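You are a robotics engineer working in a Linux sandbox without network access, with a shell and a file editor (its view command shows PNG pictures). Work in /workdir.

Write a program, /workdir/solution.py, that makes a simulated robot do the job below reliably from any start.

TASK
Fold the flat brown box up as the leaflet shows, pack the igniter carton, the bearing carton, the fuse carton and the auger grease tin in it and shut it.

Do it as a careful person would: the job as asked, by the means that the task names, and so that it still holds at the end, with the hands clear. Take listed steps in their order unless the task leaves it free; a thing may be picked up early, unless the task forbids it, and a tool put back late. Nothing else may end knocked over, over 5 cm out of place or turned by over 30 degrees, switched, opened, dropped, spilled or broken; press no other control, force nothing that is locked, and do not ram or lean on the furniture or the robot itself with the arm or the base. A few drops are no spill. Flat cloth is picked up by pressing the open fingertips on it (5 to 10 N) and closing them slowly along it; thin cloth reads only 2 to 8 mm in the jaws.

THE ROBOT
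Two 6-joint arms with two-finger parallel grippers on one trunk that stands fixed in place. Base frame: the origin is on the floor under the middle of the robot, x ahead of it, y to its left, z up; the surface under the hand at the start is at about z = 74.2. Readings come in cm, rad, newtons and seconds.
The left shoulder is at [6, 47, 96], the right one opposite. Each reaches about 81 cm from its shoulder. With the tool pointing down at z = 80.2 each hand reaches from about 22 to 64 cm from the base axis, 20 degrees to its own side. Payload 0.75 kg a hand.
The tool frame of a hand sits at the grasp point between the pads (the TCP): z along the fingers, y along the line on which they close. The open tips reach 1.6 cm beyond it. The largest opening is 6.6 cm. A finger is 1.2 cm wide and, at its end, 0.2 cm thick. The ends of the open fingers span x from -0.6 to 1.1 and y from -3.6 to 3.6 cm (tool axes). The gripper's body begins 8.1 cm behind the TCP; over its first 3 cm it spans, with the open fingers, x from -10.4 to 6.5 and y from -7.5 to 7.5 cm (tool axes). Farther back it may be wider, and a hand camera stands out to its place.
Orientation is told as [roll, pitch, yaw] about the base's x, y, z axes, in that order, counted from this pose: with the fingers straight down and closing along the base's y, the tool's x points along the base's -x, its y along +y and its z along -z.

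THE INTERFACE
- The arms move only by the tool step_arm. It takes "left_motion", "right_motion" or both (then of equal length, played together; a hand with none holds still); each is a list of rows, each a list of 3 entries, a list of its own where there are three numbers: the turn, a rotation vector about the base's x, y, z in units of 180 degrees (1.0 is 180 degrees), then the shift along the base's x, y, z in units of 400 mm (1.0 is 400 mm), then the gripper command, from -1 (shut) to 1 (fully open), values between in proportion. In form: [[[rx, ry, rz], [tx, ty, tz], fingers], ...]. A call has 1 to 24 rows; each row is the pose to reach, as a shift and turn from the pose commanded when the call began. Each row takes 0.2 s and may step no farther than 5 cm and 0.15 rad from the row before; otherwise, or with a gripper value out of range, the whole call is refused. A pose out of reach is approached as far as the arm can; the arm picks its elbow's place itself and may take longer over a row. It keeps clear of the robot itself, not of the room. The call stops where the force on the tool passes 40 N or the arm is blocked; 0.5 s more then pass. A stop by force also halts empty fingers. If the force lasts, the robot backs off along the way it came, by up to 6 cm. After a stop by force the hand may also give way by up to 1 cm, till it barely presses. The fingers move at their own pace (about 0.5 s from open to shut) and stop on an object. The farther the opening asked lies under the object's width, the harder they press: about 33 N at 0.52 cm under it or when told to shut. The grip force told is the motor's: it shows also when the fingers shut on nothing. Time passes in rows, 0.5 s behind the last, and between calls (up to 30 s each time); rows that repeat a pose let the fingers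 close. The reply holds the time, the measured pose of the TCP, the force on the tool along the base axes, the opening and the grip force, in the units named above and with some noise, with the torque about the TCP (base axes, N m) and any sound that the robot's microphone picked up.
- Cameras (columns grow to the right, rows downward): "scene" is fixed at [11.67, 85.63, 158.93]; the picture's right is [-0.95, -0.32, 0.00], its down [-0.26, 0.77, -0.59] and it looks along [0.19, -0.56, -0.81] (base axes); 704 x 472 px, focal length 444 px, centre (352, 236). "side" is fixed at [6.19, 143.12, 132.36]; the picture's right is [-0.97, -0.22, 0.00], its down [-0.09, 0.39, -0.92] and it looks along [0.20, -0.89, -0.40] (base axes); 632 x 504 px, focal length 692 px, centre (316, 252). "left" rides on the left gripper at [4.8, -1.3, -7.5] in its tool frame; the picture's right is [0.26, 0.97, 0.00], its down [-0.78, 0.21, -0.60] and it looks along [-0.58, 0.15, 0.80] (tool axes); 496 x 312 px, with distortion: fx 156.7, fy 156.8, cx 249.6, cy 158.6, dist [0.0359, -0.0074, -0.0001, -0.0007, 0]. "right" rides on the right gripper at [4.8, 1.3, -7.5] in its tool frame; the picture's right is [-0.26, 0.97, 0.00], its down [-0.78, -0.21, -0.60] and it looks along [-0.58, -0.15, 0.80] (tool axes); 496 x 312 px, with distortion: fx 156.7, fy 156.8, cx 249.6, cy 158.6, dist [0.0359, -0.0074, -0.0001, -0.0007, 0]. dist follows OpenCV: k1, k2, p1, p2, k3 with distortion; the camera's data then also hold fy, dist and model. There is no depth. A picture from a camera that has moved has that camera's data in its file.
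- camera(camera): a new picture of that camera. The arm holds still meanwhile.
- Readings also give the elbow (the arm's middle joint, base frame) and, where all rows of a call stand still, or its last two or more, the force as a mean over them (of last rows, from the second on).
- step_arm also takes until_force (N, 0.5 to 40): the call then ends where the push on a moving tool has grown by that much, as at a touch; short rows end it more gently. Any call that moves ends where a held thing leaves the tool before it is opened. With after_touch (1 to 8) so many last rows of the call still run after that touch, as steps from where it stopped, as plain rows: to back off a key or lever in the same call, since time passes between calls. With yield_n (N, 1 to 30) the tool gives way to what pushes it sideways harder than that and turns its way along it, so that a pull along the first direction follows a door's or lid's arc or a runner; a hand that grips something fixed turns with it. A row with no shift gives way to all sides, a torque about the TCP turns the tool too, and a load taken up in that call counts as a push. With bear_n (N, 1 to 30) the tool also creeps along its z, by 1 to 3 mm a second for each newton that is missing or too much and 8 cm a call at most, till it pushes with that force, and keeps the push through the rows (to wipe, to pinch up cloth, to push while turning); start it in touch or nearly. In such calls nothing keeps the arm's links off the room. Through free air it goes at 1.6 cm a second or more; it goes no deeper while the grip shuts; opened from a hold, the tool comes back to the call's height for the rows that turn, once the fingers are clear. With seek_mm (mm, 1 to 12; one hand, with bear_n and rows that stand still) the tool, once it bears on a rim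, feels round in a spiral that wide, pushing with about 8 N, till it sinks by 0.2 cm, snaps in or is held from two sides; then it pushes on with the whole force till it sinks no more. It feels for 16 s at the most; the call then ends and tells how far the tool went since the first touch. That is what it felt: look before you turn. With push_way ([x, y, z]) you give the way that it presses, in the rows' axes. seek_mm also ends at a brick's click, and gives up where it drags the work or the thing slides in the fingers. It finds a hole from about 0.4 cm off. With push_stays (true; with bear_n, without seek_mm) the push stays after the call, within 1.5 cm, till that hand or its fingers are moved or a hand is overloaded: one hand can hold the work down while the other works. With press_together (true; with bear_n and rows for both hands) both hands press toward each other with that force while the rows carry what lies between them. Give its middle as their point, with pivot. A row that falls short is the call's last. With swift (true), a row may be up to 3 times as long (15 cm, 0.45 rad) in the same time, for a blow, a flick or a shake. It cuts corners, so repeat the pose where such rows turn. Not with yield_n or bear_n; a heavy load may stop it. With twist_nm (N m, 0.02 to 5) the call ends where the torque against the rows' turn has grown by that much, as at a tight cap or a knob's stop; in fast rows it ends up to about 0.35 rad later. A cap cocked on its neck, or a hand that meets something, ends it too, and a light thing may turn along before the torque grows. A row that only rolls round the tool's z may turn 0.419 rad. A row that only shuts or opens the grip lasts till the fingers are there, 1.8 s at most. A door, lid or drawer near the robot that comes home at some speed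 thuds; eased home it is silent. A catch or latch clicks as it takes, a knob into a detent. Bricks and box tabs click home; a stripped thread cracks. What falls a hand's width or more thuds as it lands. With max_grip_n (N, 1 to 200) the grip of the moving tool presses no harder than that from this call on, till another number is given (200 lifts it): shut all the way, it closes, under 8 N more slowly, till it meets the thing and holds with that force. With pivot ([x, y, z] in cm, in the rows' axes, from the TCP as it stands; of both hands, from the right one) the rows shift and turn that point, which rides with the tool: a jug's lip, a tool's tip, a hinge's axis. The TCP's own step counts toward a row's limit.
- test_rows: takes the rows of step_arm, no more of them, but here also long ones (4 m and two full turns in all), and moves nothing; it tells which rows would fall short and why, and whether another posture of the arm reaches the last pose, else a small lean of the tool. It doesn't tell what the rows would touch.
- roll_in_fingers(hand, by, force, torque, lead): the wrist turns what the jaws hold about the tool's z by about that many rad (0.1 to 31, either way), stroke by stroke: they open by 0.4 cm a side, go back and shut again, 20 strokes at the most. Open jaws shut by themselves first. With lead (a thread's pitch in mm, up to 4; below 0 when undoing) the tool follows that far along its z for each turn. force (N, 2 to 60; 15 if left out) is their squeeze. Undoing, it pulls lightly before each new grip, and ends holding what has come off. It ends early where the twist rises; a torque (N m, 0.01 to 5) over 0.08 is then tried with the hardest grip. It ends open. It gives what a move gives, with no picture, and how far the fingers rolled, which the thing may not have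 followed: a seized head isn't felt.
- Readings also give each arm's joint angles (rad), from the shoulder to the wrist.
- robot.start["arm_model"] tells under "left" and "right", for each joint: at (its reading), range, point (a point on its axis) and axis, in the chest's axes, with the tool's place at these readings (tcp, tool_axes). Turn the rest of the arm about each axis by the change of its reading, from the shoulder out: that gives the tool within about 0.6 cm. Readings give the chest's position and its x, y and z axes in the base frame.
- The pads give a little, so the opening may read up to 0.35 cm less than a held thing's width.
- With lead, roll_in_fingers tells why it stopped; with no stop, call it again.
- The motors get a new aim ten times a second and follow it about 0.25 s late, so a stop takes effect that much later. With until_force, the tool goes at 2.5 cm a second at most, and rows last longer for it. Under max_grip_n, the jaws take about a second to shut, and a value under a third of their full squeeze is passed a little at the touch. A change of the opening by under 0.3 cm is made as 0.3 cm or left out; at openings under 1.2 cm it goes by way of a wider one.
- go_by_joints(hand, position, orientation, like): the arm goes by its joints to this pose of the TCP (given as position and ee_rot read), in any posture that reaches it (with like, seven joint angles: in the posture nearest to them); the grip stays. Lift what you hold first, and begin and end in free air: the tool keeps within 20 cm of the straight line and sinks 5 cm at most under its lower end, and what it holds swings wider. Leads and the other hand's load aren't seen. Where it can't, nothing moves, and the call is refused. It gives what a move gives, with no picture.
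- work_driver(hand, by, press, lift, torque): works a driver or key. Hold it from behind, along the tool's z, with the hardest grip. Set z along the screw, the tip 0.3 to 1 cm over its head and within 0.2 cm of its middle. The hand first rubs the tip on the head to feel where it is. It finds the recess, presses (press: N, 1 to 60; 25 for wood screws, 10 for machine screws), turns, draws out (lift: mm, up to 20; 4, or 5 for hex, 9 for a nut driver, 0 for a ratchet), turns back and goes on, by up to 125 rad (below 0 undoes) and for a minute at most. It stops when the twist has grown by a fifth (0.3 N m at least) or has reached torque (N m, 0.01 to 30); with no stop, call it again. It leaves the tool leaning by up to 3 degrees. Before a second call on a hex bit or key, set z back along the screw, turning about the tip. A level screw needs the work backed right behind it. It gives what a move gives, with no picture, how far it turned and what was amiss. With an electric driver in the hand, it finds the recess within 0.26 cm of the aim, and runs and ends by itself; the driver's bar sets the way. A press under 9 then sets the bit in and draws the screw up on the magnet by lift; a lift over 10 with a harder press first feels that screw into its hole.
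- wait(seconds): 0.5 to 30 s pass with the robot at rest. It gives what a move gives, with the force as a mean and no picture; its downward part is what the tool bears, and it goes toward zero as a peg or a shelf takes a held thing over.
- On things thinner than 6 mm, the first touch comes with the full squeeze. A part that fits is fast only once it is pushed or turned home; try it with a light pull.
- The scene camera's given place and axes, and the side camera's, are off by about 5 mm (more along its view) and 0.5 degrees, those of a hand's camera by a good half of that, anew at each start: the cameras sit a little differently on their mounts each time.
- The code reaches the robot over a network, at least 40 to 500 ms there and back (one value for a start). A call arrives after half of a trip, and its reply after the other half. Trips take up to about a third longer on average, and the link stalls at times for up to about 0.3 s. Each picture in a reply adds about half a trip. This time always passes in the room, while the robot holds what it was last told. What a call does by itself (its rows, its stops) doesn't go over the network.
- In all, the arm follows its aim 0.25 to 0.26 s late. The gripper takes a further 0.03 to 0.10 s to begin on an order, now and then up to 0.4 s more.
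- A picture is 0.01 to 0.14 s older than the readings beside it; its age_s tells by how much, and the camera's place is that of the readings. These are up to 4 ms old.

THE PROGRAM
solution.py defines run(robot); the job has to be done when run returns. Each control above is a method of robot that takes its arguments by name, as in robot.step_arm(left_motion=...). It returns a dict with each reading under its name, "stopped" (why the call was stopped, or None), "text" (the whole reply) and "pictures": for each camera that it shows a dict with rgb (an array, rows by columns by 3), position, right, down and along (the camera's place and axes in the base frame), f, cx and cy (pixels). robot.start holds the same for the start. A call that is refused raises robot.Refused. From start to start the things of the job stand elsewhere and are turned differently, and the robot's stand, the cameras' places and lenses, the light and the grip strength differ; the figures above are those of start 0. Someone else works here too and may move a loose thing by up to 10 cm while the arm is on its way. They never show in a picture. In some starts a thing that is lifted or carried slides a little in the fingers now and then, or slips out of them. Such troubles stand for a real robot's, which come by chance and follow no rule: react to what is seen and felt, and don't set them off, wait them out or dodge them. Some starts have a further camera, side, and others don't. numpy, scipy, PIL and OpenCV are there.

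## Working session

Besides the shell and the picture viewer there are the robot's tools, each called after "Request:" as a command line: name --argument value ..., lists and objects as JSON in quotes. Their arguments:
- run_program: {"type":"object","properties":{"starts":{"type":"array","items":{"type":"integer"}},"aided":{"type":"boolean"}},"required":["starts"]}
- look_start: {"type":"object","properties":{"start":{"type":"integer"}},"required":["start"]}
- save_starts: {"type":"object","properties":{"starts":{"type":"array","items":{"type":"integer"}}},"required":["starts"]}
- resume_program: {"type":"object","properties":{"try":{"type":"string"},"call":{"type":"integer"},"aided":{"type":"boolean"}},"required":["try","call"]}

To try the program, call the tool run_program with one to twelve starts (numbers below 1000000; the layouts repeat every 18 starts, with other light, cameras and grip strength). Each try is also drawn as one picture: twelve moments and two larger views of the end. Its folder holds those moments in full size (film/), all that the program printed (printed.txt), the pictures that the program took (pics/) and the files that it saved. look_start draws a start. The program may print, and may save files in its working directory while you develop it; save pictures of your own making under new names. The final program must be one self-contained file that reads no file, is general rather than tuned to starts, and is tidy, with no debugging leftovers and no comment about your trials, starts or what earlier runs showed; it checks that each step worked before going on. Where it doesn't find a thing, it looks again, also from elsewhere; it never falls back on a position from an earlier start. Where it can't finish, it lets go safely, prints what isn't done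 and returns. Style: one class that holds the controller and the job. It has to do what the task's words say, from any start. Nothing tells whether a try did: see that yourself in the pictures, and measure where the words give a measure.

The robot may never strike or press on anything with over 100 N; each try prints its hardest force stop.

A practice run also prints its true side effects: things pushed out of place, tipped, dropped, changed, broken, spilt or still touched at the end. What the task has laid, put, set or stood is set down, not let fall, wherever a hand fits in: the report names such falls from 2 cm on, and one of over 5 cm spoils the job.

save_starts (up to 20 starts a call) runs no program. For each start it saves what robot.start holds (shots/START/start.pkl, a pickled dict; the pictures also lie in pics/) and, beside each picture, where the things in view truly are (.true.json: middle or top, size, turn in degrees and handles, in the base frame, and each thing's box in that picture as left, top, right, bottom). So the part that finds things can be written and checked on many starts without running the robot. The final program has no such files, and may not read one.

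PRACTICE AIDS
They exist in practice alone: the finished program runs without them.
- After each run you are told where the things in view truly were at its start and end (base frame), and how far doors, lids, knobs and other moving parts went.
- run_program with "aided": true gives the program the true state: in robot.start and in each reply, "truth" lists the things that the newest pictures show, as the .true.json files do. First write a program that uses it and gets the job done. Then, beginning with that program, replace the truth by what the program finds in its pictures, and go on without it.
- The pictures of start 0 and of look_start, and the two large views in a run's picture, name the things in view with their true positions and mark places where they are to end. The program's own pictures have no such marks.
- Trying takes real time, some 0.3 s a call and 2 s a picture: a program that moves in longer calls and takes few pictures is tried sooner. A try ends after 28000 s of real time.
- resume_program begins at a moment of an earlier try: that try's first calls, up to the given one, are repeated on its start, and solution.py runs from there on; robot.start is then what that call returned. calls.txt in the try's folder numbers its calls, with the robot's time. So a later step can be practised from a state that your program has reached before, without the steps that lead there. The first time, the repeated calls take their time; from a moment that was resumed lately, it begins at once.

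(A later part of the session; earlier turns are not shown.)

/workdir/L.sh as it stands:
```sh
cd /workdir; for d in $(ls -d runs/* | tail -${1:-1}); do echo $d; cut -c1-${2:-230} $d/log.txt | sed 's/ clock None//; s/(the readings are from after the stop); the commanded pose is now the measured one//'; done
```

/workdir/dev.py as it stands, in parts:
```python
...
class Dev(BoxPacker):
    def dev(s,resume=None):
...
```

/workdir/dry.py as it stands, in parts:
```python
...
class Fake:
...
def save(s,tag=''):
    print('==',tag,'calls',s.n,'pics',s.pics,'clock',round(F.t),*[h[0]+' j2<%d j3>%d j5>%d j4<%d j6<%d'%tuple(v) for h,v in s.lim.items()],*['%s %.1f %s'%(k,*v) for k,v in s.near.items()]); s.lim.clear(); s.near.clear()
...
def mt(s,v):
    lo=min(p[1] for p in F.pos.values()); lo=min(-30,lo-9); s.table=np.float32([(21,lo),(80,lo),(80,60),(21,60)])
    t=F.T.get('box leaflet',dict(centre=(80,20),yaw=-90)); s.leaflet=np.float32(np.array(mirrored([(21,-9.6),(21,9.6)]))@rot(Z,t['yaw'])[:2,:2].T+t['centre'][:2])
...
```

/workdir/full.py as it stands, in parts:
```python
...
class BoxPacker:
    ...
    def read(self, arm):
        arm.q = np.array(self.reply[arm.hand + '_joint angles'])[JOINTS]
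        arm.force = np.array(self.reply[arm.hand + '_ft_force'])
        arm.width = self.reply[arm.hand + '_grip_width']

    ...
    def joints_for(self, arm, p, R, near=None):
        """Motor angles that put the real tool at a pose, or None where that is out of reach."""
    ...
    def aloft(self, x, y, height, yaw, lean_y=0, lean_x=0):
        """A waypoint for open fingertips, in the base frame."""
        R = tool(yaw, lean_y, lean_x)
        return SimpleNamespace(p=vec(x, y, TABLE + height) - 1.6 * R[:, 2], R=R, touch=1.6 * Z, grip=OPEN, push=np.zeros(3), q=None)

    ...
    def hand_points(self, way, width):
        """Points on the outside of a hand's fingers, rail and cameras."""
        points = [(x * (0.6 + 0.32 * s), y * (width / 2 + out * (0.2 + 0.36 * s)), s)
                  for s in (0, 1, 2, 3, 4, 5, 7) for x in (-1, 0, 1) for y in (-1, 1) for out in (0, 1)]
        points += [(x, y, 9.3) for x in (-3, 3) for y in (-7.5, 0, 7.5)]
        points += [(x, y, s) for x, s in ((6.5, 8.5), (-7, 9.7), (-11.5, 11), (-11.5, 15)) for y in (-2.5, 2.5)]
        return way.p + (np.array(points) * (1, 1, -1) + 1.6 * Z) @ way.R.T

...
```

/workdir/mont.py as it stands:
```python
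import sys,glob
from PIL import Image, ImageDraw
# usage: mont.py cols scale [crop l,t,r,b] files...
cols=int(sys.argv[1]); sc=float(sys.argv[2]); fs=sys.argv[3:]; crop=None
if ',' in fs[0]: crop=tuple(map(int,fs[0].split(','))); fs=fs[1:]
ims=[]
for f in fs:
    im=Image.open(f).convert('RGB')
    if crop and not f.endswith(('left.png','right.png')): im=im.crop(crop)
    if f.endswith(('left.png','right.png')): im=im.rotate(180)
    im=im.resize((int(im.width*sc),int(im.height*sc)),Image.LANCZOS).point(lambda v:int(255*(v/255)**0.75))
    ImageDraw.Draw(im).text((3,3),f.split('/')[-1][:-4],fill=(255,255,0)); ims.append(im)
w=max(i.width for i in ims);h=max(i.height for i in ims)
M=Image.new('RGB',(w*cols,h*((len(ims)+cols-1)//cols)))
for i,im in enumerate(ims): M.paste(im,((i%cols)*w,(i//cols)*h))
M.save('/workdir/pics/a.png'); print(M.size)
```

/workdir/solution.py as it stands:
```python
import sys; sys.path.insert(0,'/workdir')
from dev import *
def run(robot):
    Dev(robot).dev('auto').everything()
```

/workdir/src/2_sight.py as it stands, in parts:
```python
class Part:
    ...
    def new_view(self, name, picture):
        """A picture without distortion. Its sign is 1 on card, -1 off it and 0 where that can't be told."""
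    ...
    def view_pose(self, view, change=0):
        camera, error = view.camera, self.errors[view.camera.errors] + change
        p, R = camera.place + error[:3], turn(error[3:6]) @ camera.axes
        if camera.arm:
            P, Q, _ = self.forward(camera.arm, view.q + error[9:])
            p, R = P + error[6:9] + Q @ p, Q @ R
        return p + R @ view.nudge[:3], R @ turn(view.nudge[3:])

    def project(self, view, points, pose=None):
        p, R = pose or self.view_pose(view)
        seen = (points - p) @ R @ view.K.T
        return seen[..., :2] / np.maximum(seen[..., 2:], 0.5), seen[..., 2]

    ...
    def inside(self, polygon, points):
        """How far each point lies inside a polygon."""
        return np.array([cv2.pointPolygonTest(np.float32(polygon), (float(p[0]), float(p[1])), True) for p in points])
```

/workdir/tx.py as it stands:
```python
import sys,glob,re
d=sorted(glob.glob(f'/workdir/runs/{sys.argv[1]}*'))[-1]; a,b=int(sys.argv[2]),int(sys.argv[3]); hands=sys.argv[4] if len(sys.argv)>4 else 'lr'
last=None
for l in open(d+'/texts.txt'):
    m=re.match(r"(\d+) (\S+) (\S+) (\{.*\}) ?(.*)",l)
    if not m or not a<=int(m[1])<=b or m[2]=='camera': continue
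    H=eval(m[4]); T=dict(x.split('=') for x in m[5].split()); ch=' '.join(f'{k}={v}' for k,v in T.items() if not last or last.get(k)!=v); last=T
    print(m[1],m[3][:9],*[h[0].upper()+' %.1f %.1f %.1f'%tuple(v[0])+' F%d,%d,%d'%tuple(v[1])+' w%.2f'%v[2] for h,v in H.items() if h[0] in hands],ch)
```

Request:
run_program --starts '[14,3,0,5]' --aided true

```text
start 14: the program ran to its end; ended at 70 s after 42 calls; force stops 0; side effects: none; picture: runs/068_start14/film.png
truly, at the start (base frame, cm): flat brown box middle [33.8, 18.7, 74.3], turned -8.0 degrees; igniter carton middle [28.4, -12.2, 75.3], turned 178.0 degrees; flat brown box inside top [33.8, 18.9, 74.5], turned -8.0 degrees; bearing carton middle [46.9, -18.8, 75.2], turned 10.0 degrees; fuse carton middle [31.9, -29.4, 75.2], turned 56.0 degrees; auger grease tin middle [42.3, -9.3, 75.3], turned 148.0 degrees; flat brown box right side middle [46.3, 16.9, 74.3], turned to 0.0 degrees (shut 90.0, open 0.0); flat brown box front wall middle [32.1, 7.2, 74.3], turned to -0.0 degrees (shut 90.0, open 0.0); box leaflet middle [60.8, 16.9, 87.5], turned -92.0 degrees; flat brown box back wall middle [35.5, 30.2, 74.3], turned to -0.0 degrees (shut 90.0, open 0.0); flat brown box right front ear middle [44.6, 5.3, 74.3], turned to -0.0 degrees (shut 90.0, open 0.0); flat brown box wall top middle [31.7, 4.5, 74.3], turned to -0.0 degrees (shut 90.0, open 0.0); flat brown box right back ear middle [48.0, 28.3, 74.3], turned to 0.0 degrees (shut 90.0, open 0.0); flat brown box inner wall middle [31.3, 1.8, 74.3], turned to 0.0 degrees (shut 90.0, open 0.0); flat brown box left side middle [21.3, 20.6, 74.3], turned to 0.0 degrees (shut 90.0, open 0.0); flat brown box left front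 ear middle [19.6, 9.0, 74.3], turned to -0.0 degrees (shut 90.0, open 0.0)
truly, at the end (base frame, cm): flat brown box middle [33.8, 18.7, 74.3], turned -8.0 degrees; igniter carton middle [25.0, -5.5, 75.3], turned -175.0 degrees; flat brown box inside top [33.8, 18.9, 74.5], turned -8.0 degrees; bearing carton middle [26.3, -22.6, 75.2], turned 0.0 degrees; fuse carton middle [31.9, -29.4, 75.2], turned 56.0 degrees; auger grease tin middle [42.3, -9.3, 75.3], turned 148.0 degrees; flat brown box inner wall middle [31.3, 1.8, 74.3], turned to 0.0 degrees (shut 90.0, open 0.0); flat brown box wall top middle [31.7, 4.5, 74.3], turned to -0.0 degrees (shut 90.0, open 0.0); flat brown box left side middle [21.3, 20.6, 74.3], turned to 0.0 degrees (shut 90.0, open 0.0); flat brown box back wall middle [35.5, 30.2, 74.3], turned to -0.0 degrees (shut 90.0, open 0.0); flat brown box left back ear middle [23.1, 32.0, 74.3], turned to 0.0 degrees (shut 90.0, open 0.0); flat brown box front wall middle [32.1, 7.2, 74.3], turned to -0.0 degrees (shut 90.0, open 0.0); flat brown box left front ear middle [19.6, 9.0, 74.3], turned to -0.0 degrees (shut 90.0, open 0.0); flat brown box right front ear middle [44.6, 5.3, 74.3], turned to -0.0 degrees (shut 90.0, open 0.0); flat brown box right side middle [46.3, 16.9, 74.3], turned to 0.0 degrees (shut 90.0, open 0.0); flat brown box right back ear middle [48.0, 28.3, 74.3], turned to 0.0 degrees (shut 90.0, open 0.0)
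truly, parts that move: flat brown box right side turns from 90 (shut) to 0 (open) degrees: 0 at the start, 0 to 0 on the way, 0 at the end; flat brown box front wall turns from 90 (shut) to 0 (open) degrees: -0 at the start, -0 to -0 on the way, -0 at the end; flat brown box back wall turns from 90 (shut) to 0 (open) degrees: -0 at the start, -0 to -0 on the way, -0 at the end; flat brown box right front ear turns from 90 (shut) to 0 (open) degrees: -0 at the start, -0 to -0 on the way, -0 at the end; flat brown box wall top turns from 90 (shut) to 0 (open) degrees: -0 at the start, -0 to -0 on the way, -0 at the end; flat brown box right back ear turns from 90 (shut) to 0 (open) degrees: 0 at the start, 0 to 0 on the way, 0 at the end; flat brown box inner wall turns from 90 (shut) to 0 (open) degrees: 0 at the start, 0 to 0 on the way, 0 at the end; flat brown box left side turns from 90 (shut) to 0 (open) degrees: 0 at the start, 0 to 0 on the way, 0 at the end

start 3: the program ran to its end; ended at 603 s after 433 calls; force stops 0; side effects: none; picture: runs/068_start3/film.png
truly, at the start (base frame, cm): flat brown box middle [33.9, 24.9, 74.3], turned -19.0 degrees; igniter carton middle [33.7, -7.4, 75.3], turned 100.0 degrees; flat brown box inside top [34.0, 25.0, 74.5], turned -19.0 degrees; bearing carton middle [23.4, -6.1, 75.2], turned -85.0 degrees; fuse carton middle [35.3, -20.1, 75.2], turned 176.0 degrees; auger grease tin middle [44.0, -5.2, 75.3], turned 112.0 degrees; flat brown box front wall middle [30.1, 13.9, 74.3], turned to -0.0 degrees (shut 90.0, open 0.0); flat brown box wall top middle [29.1, 11.3, 74.3], turned to -0.0 degrees (shut 90.0, open 0.0); flat brown box inner wall middle [28.2, 8.7, 74.3], turned to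 0.0 degrees (shut 90.0, open 0.0); flat brown box right front ear middle [41.9, 9.6, 74.3], turned to -0.0 degrees (shut 90.0, open 0.0); flat brown box right side middle [45.8, 20.7, 74.3], turned to 0.0 degrees (shut 90.0, open 0.0); flat brown box left front ear middle [18.1, 18.0, 74.3], turned to -0.0 degrees (shut 90.0, open 0.0); flat brown box left side middle [22.0, 29.1, 74.3], turned to 0.0 degrees (shut 90.0, open 0.0); box leaflet middle [62.9, 17.9, 87.5], turned -101.0 degrees; flat brown box back wall middle [37.8, 35.8, 74.3], turned to -0.0 degrees (shut 90.0, open 0.0); flat brown box right back ear middle [49.7, 31.6, 74.3], turned to 0.0 degrees (shut 90.0, open 0.0)
truly, at the end (base frame, cm): flat brown box middle [35.0, 5.6, 74.4], turned 1.0 degrees; igniter carton middle [27.1, -29.1, 75.3], turned 0.0 degrees; flat brown box inside top [35.0, 5.7, 74.5], turned 1.0 degrees; bearing carton middle [35.0, -21.8, 75.2], turned -180.0 degrees; fuse carton middle [27.0, -23.1, 75.2], turned -179.0 degrees; auger grease tin middle [38.2, -29.6, 75.3], turned 82.0 degrees; flat brown box inner wall middle [35.1, -4.7, 79.8], turned to 79.0 degrees (shut 90.0, open 0.0); flat brown box wall top middle [35.1, -6.8, 78.5], turned to 25.0 degrees (shut 90.0, open 0.0); flat brown box front wall middle [35.1, -5.2, 76.3], turned to 50.8 degrees (shut 90.0, open 0.0); flat brown box left front ear middle [27.9, -3.5, 76.8], turned to 87.5 degrees (shut 90.0, open 0.0); flat brown box right front ear middle [42.5, -3.4, 76.9], turned to 85.1 degrees (shut 90.0, open 0.0); flat brown box lid middle [34.8, 28.3, 74.3], turned to 0.0 degrees (shut 90.0, open 0.0); flat brown box back wall middle [34.9, 17.2, 74.4], turned to -0.0 degrees (shut 90.0, open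 0.0); flat brown box right back ear middle [45.8, 17.2, 76.8], turned to -13.2 degrees (shut 90.0, open 0.0); flat brown box left back ear middle [23.6, 16.7, 76.8], turned to -26.6 degrees (shut 90.0, open 0.0); flat brown box left side middle [24.9, 5.5, 76.8], turned to 90.3 degrees (shut 90.0, open 0.0)
truly, parts that move: flat brown box front wall turns from 90 (shut) to 0 (open) degrees: -0 at the start, -0.1 to 90.7 on the way, 50.8 at the end; flat brown box wall top turns from 90 (shut) to 0 (open) degrees: -0 at the start, -0 to 97.5 on the way, 25 at the end; flat brown box inner wall turns from 90 (shut) to 0 (open) degrees: 0 at the start, 0 to 133 on the way, 79 at the end; flat brown box right front ear turns from 90 (shut) to 0 (open) degrees: -0 at the start, -27.9 to 157 on the way, 85.1 at the end; flat brown box right side turns from 90 (shut) to 0 (open) degrees: 0 at the start, 0 to 146.6 on the way, 88.5 at the end; flat brown box left front ear turns from 90 (shut) to 0 (open) degrees: -0 at the start, -50.8 to 158.5 on the way, 87.5 at the end; flat brown box left side turns from 90 (shut) to 0 (open) degrees: 0 at the start, 0 to 152.4 on the way, 90.3 at the end; flat brown box back wall turns from 90 (shut) to 0 (open) degrees: -0 at the start, -0.5 to 6.3 on the way, -0 at the end

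start 0: the program ran to its end; ended at 573 s after 399 calls; force stops 0; side effects: none; picture: runs/068_start0/film.png
truly, at the start (base frame, cm): flat brown box middle [31.2, 32.9, 74.3], turned -3.0 degrees; igniter carton middle [24.9, -4.1, 75.3], turned -105.0 degrees; flat brown box inside top [31.2, 33.0, 74.5], turned -3.0 degrees; bearing carton middle [33.6, -17.2, 75.2], turned 5.0 degrees; fuse carton middle [45.9, 7.2, 75.2], turned 137.0 degrees; auger grease tin middle [47.9, -8.9, 75.3], turned 30.0 degrees; flat brown box front wall middle [30.7, 21.2, 74.3], turned to -0.0 degrees (shut 90.0, open 0.0); flat brown box wall top middle [30.5, 18.5, 74.3], turned to -0.0 degrees (shut 90.0, open 0.0); flat brown box right front ear middle [43.2, 20.5, 74.3], turned to -0.0 degrees (shut 90.0, open 0.0); flat brown box inner wall middle [30.4, 15.7, 74.3], turned to 0.0 degrees (shut 90.0, open 0.0); flat brown box right side middle [43.8, 32.2, 74.3], turned to 0.0 degrees (shut 90.0, open 0.0); flat brown box left front ear middle [18.1, 21.7, 74.3], turned to -0.0 degrees (shut 90.0, open 0.0); flat brown box left side middle [18.6, 33.5, 74.3], turned to 0.0 degrees (shut 90.0, open 0.0); box leaflet middle [66.6, 29.3, 87.5], turned -101.0 degrees; flat brown box back wall middle [31.8, 44.5, 74.3], turned to -0.0 degrees (shut 90.0, open 0.0); flat brown box right back ear middle [44.4, 43.8, 74.3], turned to 0.0 degrees (shut 90.0, open 0.0)
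truly, at the end (base frame, cm): flat brown box middle [35.2, 9.0, 74.3], turned 0.0 degrees; igniter carton middle [47.5, -22.4, 75.3], turned -180.0 degrees; flat brown box inside top [35.2, 9.2, 74.5], turned 0.0 degrees; bearing carton middle [27.6, -22.4, 75.2], turned 1.0 degrees; fuse carton middle [47.0, -27.3, 75.2], turned 1.0 degrees; auger grease tin middle [35.9, -22.3, 75.3], turned 25.0 degrees; flat brown box wall top middle [35.2, 0.2, 79.3], turned to 79.7 degrees (shut 90.0, open 0.0); flat brown box inner wall middle [35.2, 0.6, 77.0], turned to 99.3 degrees (shut 90.0, open 0.0); flat brown box front wall middle [35.3, -0.2, 76.8], turned to 89.5 degrees (shut 90.0, open 0.0); flat brown box back wall middle [35.1, 20.7, 74.3], turned to 0.0 degrees (shut 90.0, open 0.0); flat brown box right back ear middle [45.9, 20.6, 76.8], turned to -13.0 degrees (shut 90.0, open 0.0); flat brown box left back ear middle [24.0, 20.4, 76.8], turned to -17.3 degrees (shut 90.0, open 0.0); flat brown box lid middle [35.0, 31.8, 74.3], turned to -0.0 degrees (shut 90.0, open 0.0); flat brown box left side middle [25.0, 8.9, 76.8], turned to 88.7 degrees (shut 90.0, open 0.0); flat brown box right side middle [45.4, 9.1, 76.8], turned to 88.7 degrees (shut 90.0, open 0.0); flat brown box right lid wing middle [46.6, 32.2, 74.4], turned to 0.1 degrees (shut 90.0, open 0.0)
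truly, parts that move: flat brown box front wall turns from 90 (shut) to 0 (open) degrees: -0 at the start, -0 to 90.3 on the way, 89.5 at the end; flat brown box wall top turns from 90 (shut) to 0 (open) degrees: -0 at the start, -0 to 97.8 on the way, 79.7 at the end; flat brown box right front ear turns from 90 (shut) to 0 (open) degrees: -0 at the start, -27.9 to 157.8 on the way, 89.6 at the end; flat brown box inner wall turns from 90 (shut) to 0 (open) degrees: 0 at the start, 0 to 109.8 on the way, 99.3 at the end; flat brown box right side turns from 90 (shut) to 0 (open) degrees: 0 at the start, 0 to 146.9 on the way, 88.7 at the end; flat brown box left front ear turns from 90 (shut) to 0 (open) degrees: -0 at the start, -39.2 to 157.6 on the way, 89.6 at the end; flat brown box left side turns from 90 (shut) to 0 (open) degrees: 0 at the start, 0 to 148.9 on the way, 88.7 at the end; flat brown box back wall turns from 90 (shut) to 0 (open) degrees: -0 at the start, -0.2 to 0.6 on the way, 0 at the end

start 5: the program ran to its end; ended at 698 s after 427 calls; force stops 0; side effects: none; picture: runs/068_start5/film.png
truly, at the start (base frame, cm): flat brown box middle [47.6, 28.1, 74.3], turned 20.0 degrees; igniter carton middle [39.0, -0.2, 75.3], turned 118.0 degrees; flat brown box inside top [47.6, 28.2, 74.5], turned 20.0 degrees; bearing carton middle [51.8, -13.1, 75.2], turned 29.0 degrees; fuse carton middle [27.9, -6.9, 75.2], turned 99.0 degrees; auger grease tin middle [50.7, -1.7, 75.3], turned -59.0 degrees; flat brown box left side middle [35.8, 23.8, 74.3], turned to 0.0 degrees (shut 90.0, open 0.0); flat brown box left front ear middle [39.8, 12.7, 74.3], turned to -0.0 degrees (shut 90.0, open 0.0); flat brown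 box left back ear middle [31.9, 34.7, 74.3], turned to 0.0 degrees (shut 90.0, open 0.0); flat brown box front wall middle [51.6, 17.1, 74.3], turned to -0.0 degrees (shut 90.0, open 0.0); flat brown box back wall middle [43.7, 39.0, 74.3], turned to -0.0 degrees (shut 90.0, open 0.0); flat brown box wall top middle [52.5, 14.5, 74.3], turned to -0.0 degrees (shut 90.0, open 0.0); flat brown box inner wall middle [53.5, 11.9, 74.3], turned to 0.0 degrees (shut 90.0, open 0.0); flat brown box left lid wing middle [28.9, 45.8, 74.3], turned to 0.0 degrees (shut 90.0, open 0.0); flat brown box right side middle [59.5, 32.3, 74.3], turned to 0.0 degrees (shut 90.0, open 0.0); flat brown box lid middle [39.9, 49.4, 74.3], turned to 0.0 degrees (shut 90.0, open 0.0)
truly, at the end (base frame, cm): flat brown box middle [34.9, 8.0, 74.3], turned 1.0 degrees; igniter carton middle [40.3, -30.0, 75.3], turned 1.0 degrees; flat brown box inside top [34.9, 8.2, 74.5], turned 1.0 degrees; bearing carton middle [27.5, -23.0, 75.2], turned 90.0 degrees; fuse carton middle [28.5, -29.9, 75.2], turned 0.0 degrees; auger grease tin middle [35.5, -23.0, 75.3], turned -63.0 degrees; flat brown box wall top middle [35.0, -0.9, 79.3], turned to 82.9 degrees (shut 90.0, open 0.0); flat brown box front wall middle [35.0, -1.2, 76.8], turned to 89.5 degrees (shut 90.0, open 0.0); flat brown box inner wall middle [35.0, -0.5, 76.9], turned to 96.2 degrees (shut 90.0, open 0.0); flat brown box back wall middle [34.8, 19.6, 74.4], turned to 0.0 degrees (shut 90.0, open 0.0); flat brown box right back ear middle [45.6, 19.6, 76.8], turned to -12.6 degrees (shut 90.0, open 0.0); flat brown box lid middle [34.7, 30.7, 74.4], turned to -0.0 degrees (shut 90.0, open 0.0); flat brown box left back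 ear middle [23.1, 18.9, 76.8], turned to -35.7 degrees (shut 90.0, open 0.0); flat brown box left side middle [24.8, 7.9, 76.8], turned to 90.1 degrees (shut 90.0, open 0.0); flat brown box right side middle [45.1, 8.1, 76.8], turned to 88.8 degrees (shut 90.0, open 0.0); flat brown box right lid wing middle [46.3, 31.2, 74.4], turned to 0.0 degrees (shut 90.0, open 0.0)
truly, parts that move: flat brown box left side turns from 90 (shut) to 0 (open) degrees: 0 at the start, 0 to 159.7 on the way, 90.1 at the end; flat brown box left front ear turns from 90 (shut) to 0 (open) degrees: -0 at the start, -73.6 to 157.6 on the way, 89.6 at the end; flat brown box left back ear turns from 90 (shut) to 0 (open) degrees: 0 at the start, -73.6 to 0.1 on the way, -35.7 at the end; flat brown box front wall turns from 90 (shut) to 0 (open) degrees: -0 at the start, -0 to 89.7 on the way, 89.5 at the end; flat brown box back wall turns from 90 (shut) to 0 (open) degrees: -0 at the start, -0.6 to 0.8 on the way, 0 at the end; flat brown box wall top turns from 90 (shut) to 0 (open) degrees: -0 at the start, -0 to 97.5 on the way, 82.9 at the end; flat brown box inner wall turns from 90 (shut) to 0 (open) degrees: 0 at the start, 0 to 103 on the way, 96.2 at the end; flat brown box left lid wing turns from 90 (shut) to 0 (open) degrees: 0 at the start, 0 to 0.1 on the way, 0.1 at the end
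```

```bash
cd /workdir && ./L.sh 4 190 | cut -c1-190
```

```text
runs/068_start0
resume None 0.012
== prepare saved 12 real 19
== clear_the_table saved 68 real 109
#82 drag 32.8 9.8 -4.2 e[-0.3 -0.5 -0.2] q=1.00
#96 drag 32.3 7.5 -0.4 e[-0.3 -0.4 -0.4] q=1.00
#113 calibrate 32.4 7.5 -0.4 e[-0.2 -0.4 -0.4] q=1.00
#146 break_side 32.1 7.4 -0.1 e[-0.3 -0.5 -0.1] q=1.00 fS=21
#168 sweep_side 31.9 7.5 -0.3 e[-0.3 -0.5 -0.3] q=0.97 fS=88 fFE=-14 fBE=-12
== far_side saved 168 real 296
#182 carry 39.6 5.1 -0.4 e[-0.3 -0.6 -0.4] q=0.98
#214 break_side 39.7 4.9 -0.8 e[-0.3 -0.5 -0. ] q=0.98 nS=25
#235 sweep_side 39.7 5.2 -0.3 e[-0.3 -0.6 -0.3] q=0.98 nS=85 nFE=-18 nBE=-15
== near_side saved 235 real 421
#249 carry 35.5 7.0 -0.0 e[-0.3 -0.5 -0. ] q=0.97
#270 bend_ear 35.5 7.0 -0.0 e[-0.3 -0.5 -0. ] q=0.97 fFE=88~17(84)
#284 bend_ear 35.6 7.1 0.1 e[-0.2 -0.5 -0.2] q=0.98 fFE=85 nFE=88~5(85)
== front_ears saved 285 clock 428.9 real 528
#304 lift_front 35.3 7.8 -0.3 e[-0.3 -0.5 -0.3] q=0.99 FW=30 nFE=85
   >> 323 stopped in row 2 (right hand): the held thing left the tool; the commanded pose is now the measured one
   >> 337 heard: click, click
#345 roll_front 35.4 8.1 0.4 e[-0.2 -0.4 -0.4] q=0.99 FW=91 WT=62~4(80) IW=80~25(99) fFE=85(90) nFE=85(90)
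#372 roll_front 35.2 8.3 0.4 e[-0.2 -0.4 -0.4] q=0.99 WT=69~4(80)
#399 roll_front 35.0 8.6 0.3 e[-0.2 -0.4  0.1] q=0.99
FAILED Trouble('rolling the front wall over did not succeed') ['fold_front:1185', 'attempt:1379']
x=35.2 y=9 FW=89.5 WT=79.7 IW=99.3 fS=88.7 fFE=89.6 fBE=-13 nS=88.7 nFE=89.6 nBE=-17.3
runs/068_start14
resume None 0.012
== prepare saved 12 real 21
FAILED Trouble('the igniter carton is not to be seen') ['clear_the_table:862', 'search_good:784']
x=33.8 y=18.7 yaw=-8.31
runs/068_start3
resume None 0.012
== prepare saved 12 real 21
== clear_the_table saved 57 real 90
#71 drag 30.1 8.2 -3.4 e[ 0.3  0.  -0.2] q=0.98
#85 drag 30.7 7.5 -0.6 e[ 0.3 -0.   0.2] q=0.98
#102 calibrate 30.8 7.6 -0.5 e[0.4 0.1 0.3] q=1.00
#135 break_side 30.2 7.4 0.1 e[0.3 0.2 0.1] q=0.97 fS=23
#157 sweep_side 30.0 7.5 -0.4 e[0.3 0.2 0.4] q=0.94 fS=88 fFE=-14 fBE=-11
== far_side saved 157 real 269
#171 carry 39.5 4.9 0.0 e[0.4 0.1 0. ] q=0.95
   >> 188 right hand out of reach, approached as far as the arm can: row 1 (row 1: the arm would meet the robot's body; short by 1.0 cm and 0.017 rad)
#203 break_side 39.8 4.4 -1.2 e[0.4 0.1 0.7] q=0.95 nS=24
#224 sweep_side 39.7 4.7 -1.0 e[0.4 0.1 0. ] q=0.95 nS=89 nFE=-25 nBE=-23(-26)
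== near_side saved 224 real 394
#238 carry 35.6 6.9 0.1 e[0.4 0.1 0.1] q=0.99
#259 bend_ear 35.6 6.8 0.1 e[0.4 0.2 0.1] q=0.97 fFE=84~5
#273 bend_ear 35.7 6.9 0.5 e[0.4 0.2 0.5] q=0.98 fS=85 nFE=83~30
== front_ears saved 274 clock 396.7 real 500
#293 lift_front 35.5 7.6 0.3 e[0.4 0.1 0.3] q=1.00 FW=31 fS=89
   >> 320 stopped in row 5 (right hand): the held thing left the tool; the commanded pose is now the measured one
   >> 321 stopped in row 1 (right hand): the held thing left the tool; the commanded pose is now the measured one
   >> 322 stopped in row 1 (right hand): the held thing left the tool; the commanded pose is now the measured one
#340 roll_front 35.4 8.0 0.9 e[0.4 0.2 0.1] q=0.99 FW=54 WT=59~4(52) IW=56~5(64)
#351 approach 35.2 7.9 0.7 e[ 0.1  0.1 -0. ] q=0.98
   >> 377 stopped in row 5 (right hand): the arm was blocked; the commanded pose is now the measured one
TROUBLE 377 stopped in row 5 (right hand): the arm was blocked; the commanded pose is now the measured ['roll_front:1165', 'click_tabs:1181', 'move:268', 'play:62'] x=34.6 y=6.6 FW=69.1 WT=1
#386 recover 35.2 8.1 0.5 e[0.3 0.2 0.5] q=0.99 WT=37~4(26) IW=54~4(66)
   >> 409 stopped in row 7 (right hand): the held thing left the tool; the commanded pose is now the measured one
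   >> 424 stopped in row 5 (right hand): the arm was blocked (hand on something outside); the commanded pose is now the measured one
TROUBLE 424 stopped in row 5 (right hand): the arm was blocked (hand on something outside); the comman ['roll_front:1165', 'click_tabs:1181', 'move:268', 'play:62'] x=34.7 y=6.1 yaw=-1.07 FW
#433 recover 35.4 5.7 0.7 e[ 0.4  0.1 -0. ] q=1.00 FW=49 IW=65~3(79)
FAILED Trouble('rolling the front wall over did not succeed') ['fold_front:1185', 'attempt:1379']
x=35 y=5.6 FW=50.8 WT=25 IW=79 fS=88.5 fFE=85.1 fBE=-13.2 nS=90.3 nFE=87.5 nBE=-26.6
runs/068_start5
resume None 0.012
== prepare saved 12 real 22
== clear_the_table saved 67 real 113
#81 drag 33.4 7.9 14.2 e[-0.2  0.  -0.1] q=0.99
#95 drag 33.2 7.1 5.5 e[-0.2  0.  -0.3] q=0.99
#109 drag 32.9 7.1 2.2 e[-0.2  0.   0.1] q=0.99
#126 calibrate 32.9 7.1 2.3 e[-0.2  0.   0.1] q=0.99
#159 break_side 32.9 6.8 2.0 e[-0.   0.  -0.1] q=0.98 fS=22
#181 sweep_side 32.5 7.0 1.4 e[-0.1  0.  -0.4] q=0.97 fS=83 fFE=-9 fBE=-6
#203 sweep_side 32.4 7.2 1.5 e[-0.1  0.1 -0.4] q=0.94 fS=88 fFE=-14 fBE=-11
== far_side saved 203 real 386
#217 carry 39.6 5.0 0.3 e[-0.1 -0.   0. ] q=0.96
#249 break_side 39.7 4.7 0.2 e[-0.1  0.   0.2] q=0.97 nS=27
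#271 sweep_side 39.7 5.0 0.6 e[-0.1 -0.  -0.2] q=0.96 nS=90 nFE=-35 nBE=-33(-36)
== near_side saved 271 real 531
#285 carry 35.6 6.9 0.2 e[-0.1  0.   0.2] q=0.96
#306 bend_ear 35.7 6.8 0.2 e[-0.1  0.   0.2] q=0.98 fFE=83~12
#320 bend_ear 35.7 7.0 0.3 e[-0.1  0.1 -0. ] q=0.98 nFE=89~8(85)
== front_ears saved 321 clock 544.8 real 650
#340 lift_front 35.6 7.6 0.2 e[-0.  0. -0.] q=0.99 FW=30 nFE=85
   >> 359 stopped in row 2 (right hand): the held thing left the tool; the commanded pose is now the measured one
   >> 364 heard: click, click
#373 roll_front 35.5 7.7 0.8 e[-0.   0.1  0. ] q=0.99 FW=91 WT=68~4(83) IW=80~25(96) nFE=85(90)
#400 roll_front 35.2 7.9 0.6 e[-0.1  0.2 -0.2] q=0.99 WT=64~4(83)
#427 roll_front 34.9 8.1 0.6 e[ 0.   0.1 -0.2] q=0.99 WT=68~5(83)
FAILED Trouble('rolling the front wall over did not succeed') ['fold_front:1185', 'attempt:1379']
x=34.9 y=8 FW=89.5 WT=82.9 IW=96.2 fS=88.8 fFE=89.6 fBE=-12.6 nS=90.1 nFE=89.6 nBE=-35.7
```

```bash
cd /workdir && python3 tx.py 068_start3 304 333 r; python3 tx.py 068_start0 314 338 r;  python3 tx.py 068_start5 350 366 r; ls runs/068_start14/pics | tail -12; cat runs/068_start14/calls.txt | tail -32 | cut -c1-100
```

```text
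305 play R -0.0 -20.7 4.0 F1,0,2 w1.52 x=35.1 y=7.5 FW=30.8 WT=1.2 IW=1.3 fS=87.4 fFE=84 fBE=-13 nS=86.8 nFE=84.3 nBE=-25.9
306 play R 0.1 -9.2 9.5 F-3,-6,-1 w1.49 y=7.6 FW=85.3 WT=5.9 IW=5.1 fS=85.5 fFE=89 nS=86.1 nFE=89
307 play R -0.1 -4.9 5.3 F0,-1,5 w5.04 FW=84.8 WT=80 IW=13.4 fS=86.8 fFE=90.6 nS=87.3 nFE=89.1
308 play R -0.1 -5.4 2.0 F-2,-3,6 w4.34 FW=88.2 WT=97.4 IW=39.5 fS=90.1 fFE=89.7 nS=90.1 nFE=89.7
309 play R -0.2 -6.4 0.9 F-2,-2,4 w3.14 FW=88.7 WT=97.5 IW=60.4 fFE=89.5 nFE=89.5
310 play R -0.3 -6.7 0.8 F-1,0,6 w2.51 y=7.5 WT=96.6 IW=62.5
311 play R -0.3 -7.3 0.9 F5,12,1 w2.02 x=35 y=7.4 FW=88.6 WT=84.7 IW=80.1 fS=90
312 play R -0.4 -8.1 0.8 F3,10,-4 w1.10 FW=89.7 WT=69.8 IW=107 fS=89.9 fFE=89.6 nFE=89.6
313 play R -0.3 -8.1 0.9 F2,7,0 w0.82 FW=90 WT=70.5 IW=110
314 play R -0.1 -8.5 1.0 F1,1,-2 w2.51 FW=89.8 WT=69.7 IW=108
315 play R 0.1 -8.7 2.4 F0,0,-2 w2.51 
316 play R 0.1 -8.7 2.4 F-2,-2,-1 w1.06 WT=69.6 fS=89.8
317 play R -0.5 -8.7 0.2 F2,8,7 w1.15 WT=69.7
318 play R -0.5 -9.1 0.2 F-2,-3,1 w2.54 
319 play R -0.2 -8.8 2.3 F2,5,-2 w2.54 
320 play R -0.0 -8.7 2.4 F-2,-1,0 w0.98 WT=69.6 IW=109
321 play R 0.2 -8.6 3.0 F1,2,2 w1.03 y=7.5 FW=89.6 WT=69.8 IW=106 fS=89.6 nS=90
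322 play R 0.2 -8.6 3.1 F-2,-1,2 w1.03 FW=90 IW=104 fS=88.8
323 play R 0.2 -8.5 3.1 F0,0,0 w1.00 FW=89.5 WT=70 IW=105 fS=88.7
324 play R 0.3 -8.6 2.9 F-4,-9,21 w0.94 FW=90.3 WT=69 IW=108 fS=88.5 fFE=89.8 nFE=89.8
325 play R 0.0 -8.7 1.6 F-2,-2,1 w2.56 FW=88.8 WT=74 IW=94.4 fS=88.4 fFE=89.5 nFE=89.5
326 play R 0.2 -8.1 3.6 F0,2,0 w2.57 FW=85.2 WT=62 IW=74.5 fFE=89.2 nFE=89.3
327 play R 0.3 -8.3 3.6 F-2,-2,18 w1.06 x=35.1 y=7.6 FW=90.5 WT=71.1 IW=99.9 fFE=90 nFE=90
328 play R 0.5 -8.3 3.4 F-4,-7,31 w1.09 WT=71.2 IW=100 fFE=90.1
329 play R 0.1 -8.6 1.2 F-4,-4,1 w2.51 FW=88.9 WT=75.3 IW=94.8 fFE=89.5 nFE=89.6
330 play R 0.3 -8.1 3.0 F1,5,-1 w2.52 FW=87.1 WT=67.4 IW=80.8 fS=88.3 fFE=89.3 nFE=89.4
331 play R 0.4 -8.2 3.2 F-1,2,11 w1.08 x=35.2 y=7.8 FW=89.7 WT=72.1 IW=99.8 fS=88.4 fFE=89.6 nFE=89.6
332 play R 0.3 -8.3 3.0 F-4,-2,31 w1.03 FW=90.5 WT=69.3 IW=105 fFE=90 nFE=90
333 play R -0.0 -8.7 1.0 F-1,2,3 w2.56 y=7.7 FW=89.1 WT=73.4 IW=98.1 fFE=89.5 nS=89.9 nFE=89.6
316 play R 0.1 -21.1 3.4 F0,0,2 w1.48 x=35.6 y=8.2 FW=29.4 IW=1 fS=86.8 fFE=84.4 fBE=-13 nS=84.7 nFE=84.7 nBE=-17.4
317 play R -0.1 -9.2 9.4 F-4,-6,0 w1.48 x=35.7 y=8.3 FW=86.2 WT=5.8 IW=4.9 fS=85.4 fFE=89.1 nS=84.2 nFE=89
318 play R -0.1 -4.9 5.3 F-1,-2,6 w4.91 FW=88.4 WT=78.8 IW=13.3 fS=87.2 fFE=94.3 nS=87 nFE=95.1
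319 play R -0.2 -5.5 1.8 F-2,-3,5 w4.33 x=35.6 FW=89.5 WT=97.8 IW=39.9 fS=90.3 fFE=91.4 nS=90.3 nFE=91.3
320 play R -0.5 -6.4 0.5 F-3,-2,3 w3.12 FW=89.4 WT=97.4 IW=60.6 fFE=90.5 nFE=90.4
321 play R -0.4 -6.7 0.6 F-1,2,1 w2.65 FW=88.7 WT=96.4 IW=62.9 fFE=89.5 nFE=89.5
322 play R -0.4 -7.4 0.5 F1,8,-4 w1.91 y=8.2 WT=79.2 IW=88.5 fS=90.2 nS=90.2
323 play R -0.4 -8.3 0.5 F-2,-1,1 w1.21 FW=89.8 WT=69.6 IW=109 fS=89.9 fFE=89.6 nS=90 nFE=89.6
324 play R 0.1 -8.1 1.4 F3,5,-3 w1.13 x=35.7
325 play R 0.2 -8.1 1.4 F4,8,0 w0.82 y=8.3 FW=90 WT=70.4 IW=110 fS=89.8
326 play R 0.2 -8.1 1.9 F0,1,-3 w2.54 FW=89.8 WT=69.7 IW=108 nS=89.9
327 play R 0.5 -8.2 3.5 F0,1,-3 w2.54 
328 play R 0.6 -8.4 3.4 F3,1,8 w1.13 y=8.5 FW=89.2 WT=72.6 IW=99.5 fS=88.2 fFE=89.5 nS=88.6
329 play R 0.6 -8.4 2.7 F4,4,21 w1.21 WT=72.7 IW=99.6
330 play R -0.0 -8.8 1.1 F-2,-2,0 w2.50 y=8.4 WT=72.5 IW=99.8 nFE=89.5
331 play R -0.2 -8.5 2.7 F0,2,-3 w2.54 FW=88.1 WT=70.2 IW=88.4 fFE=89.4 nS=88.5
332 play R -0.2 -8.4 2.8 F-3,1,9 w1.21 FW=89.7 WT=72.4 IW=99.1 fS=88.3 fFE=90 nFE=89.6
333 play R -0.1 -8.3 2.5 F-3,-2,26 w1.21 FW=90.3 WT=71 IW=101 fFE=90.6 nS=88.4 nFE=89.8
334 play R -0.4 -8.7 1.0 F-4,-4,2 w2.54 FW=89 WT=74.6 IW=96.1 fFE=89.5 nFE=89.5
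335 play R -0.2 -8.4 2.4 F-1,1,-3 w2.54 FW=88.3 WT=71.9 IW=89 fFE=89.4
336 play R -0.1 -8.6 2.5 F1,4,0 w0.94 FW=89.8 WT=69.5 IW=109 fFE=89.9 nS=88.3 nFE=89.8
337 play R -0.2 -8.6 1.1 F5,8,10 w0.90 FW=89.6 WT=80.3 IW=100 fS=88.7 fFE=89.6 nS=88.7 nFE=89.6
338 play R -0.4 -9.3 0.3 F-3,-5,0 w2.50 FW=89.5 WT=79.9 IW=99.2
352 play R 0.0 -20.9 3.4 F0,0,2 w1.50 x=35.7 y=7.5 FW=29.4 fS=86.6 fFE=84.9 fBE=-12.6 nS=88.4 nFE=85.1 nBE=-35.7
353 play R -0.1 -9.4 9.2 F-3,-6,0 w1.47 FW=85.1 WT=5.8 IW=5 fS=85.6 fFE=88.9 nS=87.7 nFE=89.1
354 play R -0.1 -4.9 5.3 F0,0,5 w4.95 FW=88.5 WT=78.7 IW=12.9 fS=87.4 fFE=93.3 nS=88.3 nFE=89.5
355 play R -0.3 -5.6 2.0 F-3,-2,6 w4.38 FW=88.2 WT=97.4 IW=41.2 fS=90.1 fFE=89.9 nS=90.2 nFE=89.9
356 play R -0.4 -6.6 0.8 F-2,-2,5 w3.15 FW=88.7 WT=97.5 IW=60.7 fFE=89.5 nFE=89.5
357 play R -0.4 -6.7 0.8 F-1,1,4 w2.58 WT=96.8 IW=62.3
358 play R -0.5 -7.4 0.9 F6,12,0 w2.07 x=35.6 y=7.4 FW=88.6 WT=84.9 IW=79.6 fS=90 nS=90.1
359 play R -0.4 -8.3 0.7 F0,0,0 w0.93 FW=89.7 WT=77.5 IW=103 fS=89.4 fFE=89.6 nFE=89.6
360 play R -0.4 -8.3 1.0 F-2,1,-6 w0.93 x=35.7 WT=77.6
361 play R -0.4 -8.3 1.0 F-3,1,-1 w0.84 WT=77.3
362 play R 0.4 -8.0 2.3 F3,5,-2 w2.52 y=7.5 FW=89.6 WT=77.8 IW=101
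363 play R 0.5 -8.3 3.5 F0,0,-2 w2.52 WT=78
364 play R 0.4 -8.7 2.9 F4,5,3 w0.99 y=7.6 yaw=1.07 FW=89.5 WT=80.6 IW=98.5 fS=88.7
365 play R -0.5 -8.9 0.5 F1,6,4 w0.99 x=35.6 y=7.4 FW=89.6 WT=83.2 IW=97.3 fS=88.8
366 play R -0.0 -8.8 1.0 F-4,-4,0 w2.49 FW=89.5 WT=82.7 IW=96.4
031_right.json
031_right.png
042_right.json
042_right.png
045_right.json
045_right.png
047_right.json
047_right.png
050_right.json
050_right.png
052_right.json
052_right.png
11 17.0 s camera
12 17.1 s camera
13 24.9 s step_arm
14 25.0 s camera
15 26.5 s step_arm
16 27.7 s step_arm
17 29.9 s step_arm
18 32.8 s step_arm
19 34.2 s step_arm
20 35.6 s step_arm
21 37.0 s step_arm
22 38.4 s step_arm
23 38.6 s camera
24 42.5 s step_arm
25 42.6 s camera
26 44.3 s step_arm
27 45.5 s step_arm
28 47.8 s step_arm
29 49.2 s step_arm
30 50.6 s step_arm
31 52.4 s step_arm
32 54.2 s step_arm
33 58.2 s step_arm
34 58.4 s camera
35 60.5 s step_arm
36 60.6 s camera
37 63.3 s step_arm
38 63.4 s camera
39 67.5 s step_arm
40 67.7 s camera
41 69.5 s step_arm
42 69.7 s camera
```

```bash
cd /workdir && ls runs/068_start14/pics/*.png | tail -9; python3 mont.py 3 0.8 $(ls runs/068_start14/pics/*right.png | tail -6)
```

```text
runs/068_start14/pics/014_right.png
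runs/068_start14/pics/017_right.png
runs/068_start14/pics/028_right.png
runs/068_start14/pics/031_right.png
runs/068_start14/pics/042_right.png
runs/068_start14/pics/045_right.png
runs/068_start14/pics/047_right.png
runs/068_start14/pics/050_right.png
runs/068_start14/pics/052_right.png
(1188, 498)
```

View /workdir/pics/a.png

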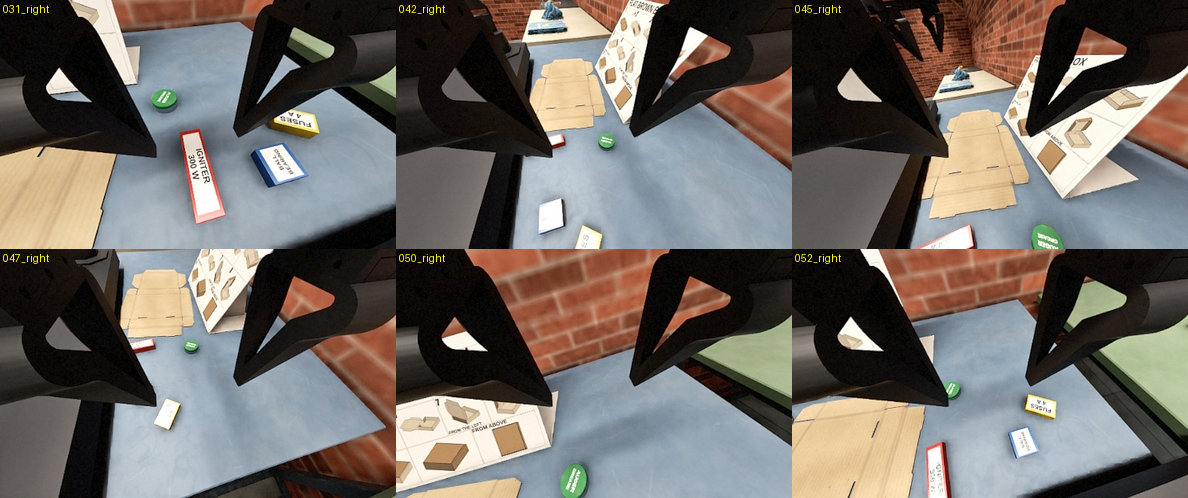

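```bash
cd /workdir && python3 tx.py 068_start14 24 33 r; python3 - <<'E'
import json,glob
for f in sorted(glob.glob('/workdir/runs/068_start14/pics/*.json'))[-6:-5]: print(open(f).read()[:300])
E
cat > t9.py <<'E'
import sys; sys.argv=sys.argv[:1]
src=open('/workdir/dry.py').read().split("import solution")[0]
exec(src)
from PIL import Image
F=Fake(14); s=Dev(F).dev(); F.pos={'a':(0,-20)}; mt(s,0)
masks={}
for h in HANDS:
    v=s.new_view(h,F.start['pictures'][h]); m=(v.rgb.max(2)<35).astype('u1'); m=cv2.morphologyEx(m,cv2.MORPH_OPEN,np.ones((7,7)))
    m=cv2.morphologyEx(m,cv2.MORPH_CLOSE,np.ones((61,61))); masks[h]=(v,cv2.dilate(m,np.ones((7,7))))
Image.fromarray(np.hstack([masks[h][1]*255 for h in HANDS])).save('/workdir/pics/a.png')
G=np.array([(x,y,a) for x in range(23,58,2) for y in range(-42,16,2) for a in(0,60,120)],float)
P=np.array([np.c_[g[:2]+np.array([(i,j) for i in(-5.8,0,5.8) for j in(-1.8,1.8)])@rot(Z,g[2])[:2,:2].T,[76.4]*6] for g in G])
C=[]
for h,ys in(('right',range(-40,1,8)),('left',range(8,25,8))):
  v,m=masks[h]
  for x in(26,30,34,38,42):
    for y in ys:
      for yaw in(0,45,90,135,-45,-90,-135):
        for lx,ly in((0,0),(-15,0),(0,15),(0,-15),(15,0),(-15,15)):
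          w=s.aloft(x,y,24,yaw,ly,lx); q=s.joints_for(s.arms[h],w.p,w.R)
          if q is None or q[4]<.4 or abs(q[5])>2.6 or np.min(np.maximum(.36*(s.hand_points(w,6.6)[:,2]-TABLE)-s.inside(s.leaflet,s.hand_points(w,6.6)),s.hand_points(w,6.6)[:,2]-101))<3: continue
          v.q=q; px,d=s.project(v,P); ok=(px[...,0]>8)&(px[...,0]<488)&(px[...,1]>8)&(px[...,1]<304)&(d>5)
          i=px.astype(int).clip(0,(495,311)); ok&=m[i[...,1],i[...,0]]==0
          c=s.view_pose(v)[0]; steep=np.hypot(*(G[:,:2]-c[:2]).T)<1.0*(c[2]-76)
          C.append(((h,x,y,24,yaw,ly,lx),ok.all(1)&steep))
left=np.full(len(G),2.)
for k in range(8):
    b=max(C,key=lambda c:(c[1]*left**2).sum()); left=np.maximum(left-b[1],0); print(b[0],(left==2).mean().round(2),(left>=1).mean().round(2))
print(G[left==2][::3,:2].T)
E
python3 t9.py
```

```text
24 play R -0.7 -31.1 9.3 F-1,-4,1 w6.56 x=33.8 y=18.7 yaw=-8.31
26 play R -1.2 -31.1 3.3 F0,1,2 w5.16 
27 play R -1.2 -31.2 0.8 F-1,0,2 w5.13 
28 play R -1.4 -31.1 0.5 F-1,-2,2 w2.13 
29 play R -1.4 -31.1 0.5 F1,0,0 w0.00 
30 play R -1.5 -31.4 0.6 F1,0,-3 w1.51 
31 play R -1.5 -31.4 0.6 F1,2,-2 w1.51 
32 play R -1.1 -32.1 8.4 F1,1,-2 w1.51 
33 play R 7.6 -39.9 23.9 F1,1,-1 w6.59 
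{"position": [24.17, -11.33, 92.64], "right": [0.2269, 0.9737, -0.0234], "down": [0.7971, -0.1719, 0.5787], "along": [0.5595, -0.15, -0.8152], "f": 156.7, "cx": 249.6, "cy": 158.6, "fy": 156.8, "dist": [0.0359, -0.0074, -0.0001, -0.0007, 0], "model": "radial", "age_s": 0.07}
('right', 30, -24, 24, 90, -15, 0) 0.54 1.0
('right', 42, -16, 24, 90, -15, 0) 0.27 0.86
('right', 30, -8, 24, 0, 0, -15) 0.16 0.61
('right', 30, -32, 24, 0, 0, -15) 0.07 0.44
('left', 30, 8, 24, 0, 0, -15) 0.01 0.3
('right', 42, -16, 24, -90, 15, 0) 0.0 0.18
('right', 30, 0, 24, 0, 15, -15) 0.0 0.09
('right', 38, -16, 24, 0, 0, -15) 0.0 0.05
[]
```

```bash
cd /workdir && python3 tx.py 068_start3 352 378 r
```

```text
352 play R -0.1 -15.5 3.3 F1,1,2 w6.60 x=35.1 y=7.8 FW=52 WT=52.4 IW=63.8 fS=87.3 fFE=85.3 fBE=-13 nS=89.9 nFE=87.3 nBE=-25.9
353 play R 0.1 -5.6 4.8 F0,0,3 w5.03 FW=71.8 WT=51.7 IW=63.7 fS=87.2 fFE=87.6 nS=89.7 nFE=88.5
354 play R -0.0 -5.8 1.9 F-3,-6,6 w4.34 FW=64 WT=46.9 IW=73.8 fS=89.9 fFE=88.1 nS=89.9 nFE=88.1
355 play R -0.1 -6.3 1.2 F0,1,4 w3.82 FW=73.8 WT=8.7 IW=113 fS=91.5 fFE=95.3 nS=91.7 nFE=96.1
356 play R -0.1 -6.9 0.8 F-1,-1,4 w3.84 FW=75 WT=8.4 IW=114 fS=91.9 fFE=96.3 nS=92 nFE=96.7
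357 play R -0.1 -7.3 0.9 F6,16,-1 w3.85 x=35 y=7.7 FW=74.8 WT=9.5 IW=113 fS=91.7 fFE=91.7 nFE=96.5
358 play R -0.3 -7.9 0.9 F4,16,-5 w3.85 x=34.8 y=7.5 FW=74.6 WT=9.8 IW=112 fS=91.6 fFE=89.3 nFE=96.4
359 play R -0.3 -8.0 0.8 F5,16,-8 w3.85 fFE=89.2
360 play R -0.3 -8.0 0.8 F3,10,-9 w3.85 
361 play R -0.3 -8.5 1.3 F2,10,-13 w3.85 y=7.4 FW=74 BW=1.4 fS=90.9 fFE=89 nS=91.7 nFE=89.2 tilt=1
362 play R -0.5 -8.6 1.5 F7,19,-11 w3.85 x=34.7 y=7.2 FW=73.7 BW=2 tilt=2
363 play R -0.5 -8.8 0.8 F-2,3,13 w3.86 FW=74.1 fS=91 nS=91.8
364 play R -0.5 -8.8 0.8 F-2,3,4 w3.86 FW=74.2 WT=10
365 play R -0.5 -8.8 1.2 F3,12,-13 w3.86 x=34.6 FW=73.6 WT=10.2 BW=1.1 tilt=1
366 play R -0.5 -8.8 1.4 F2,9,-14 w3.86 x=34.7 y=7.1 FW=73.3 BW=1.7 nFE=89.1 tilt=2
367 play R -0.5 -8.9 0.8 F3,10,14 w3.86 y=7.2 FW=73.7 WT=10.4 fS=91.1 nFE=89.2
368 play R -0.5 -8.9 0.8 F0,6,2 w3.86 WT=10.5 IW=111
369 play R -0.4 -8.9 1.4 F3,9,-14 w3.88 y=7.1 FW=72.5 BW=2.1 nS=91.7 nFE=89.1 tilt=2
370 play R -0.4 -8.9 1.5 F2,11,-12 w3.88 FW=72.3 BW=2.3 fFE=88.9
371 play R -0.5 -9.0 0.8 F3,7,6 w3.88 FW=72.9 WT=10.6 fS=91.2 fFE=89.7 nS=91.8 nFE=90.4
372 play R -0.5 -8.9 0.9 F-2,1,-7 w3.88 FW=73 WT=10.7 fFE=89 nFE=89.1
373 play R -0.5 -9.0 1.4 F5,12,-12 w3.88 y=7 FW=71.8 WT=10.8 IW=110 BW=1.9 nS=91.7 tilt=2
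374 play R -0.4 -9.0 1.5 F1,7,-14 w3.88 FW=71.5 WT=10.9 BW=2.3
375 play R -0.4 -9.1 0.8 F2,8,6 w3.88 y=7.1 FW=72.2 WT=11.1 fS=91.3 fFE=91.7 nS=91.8 nFE=92.2
376 play R -0.4 -9.1 0.8 F1,6,-5 w3.88 FW=72.1 WT=11.4 fFE=89.6 nFE=90.3
377 play R -0.7 -9.5 2.8 F2,2,-1 w3.89 x=34.6 y=6.6 FW=69.1 WT=11.9 IW=109 BW=6.1 fS=91.4 fFE=88.9 fBE=-13.1 nS=91.6 nFE=89 tilt=6
378 play R -0.7 -9.4 2.8 F0,1,0 w3.89 x=34.7 WT=12 BW=5.6 fBE=-13
```

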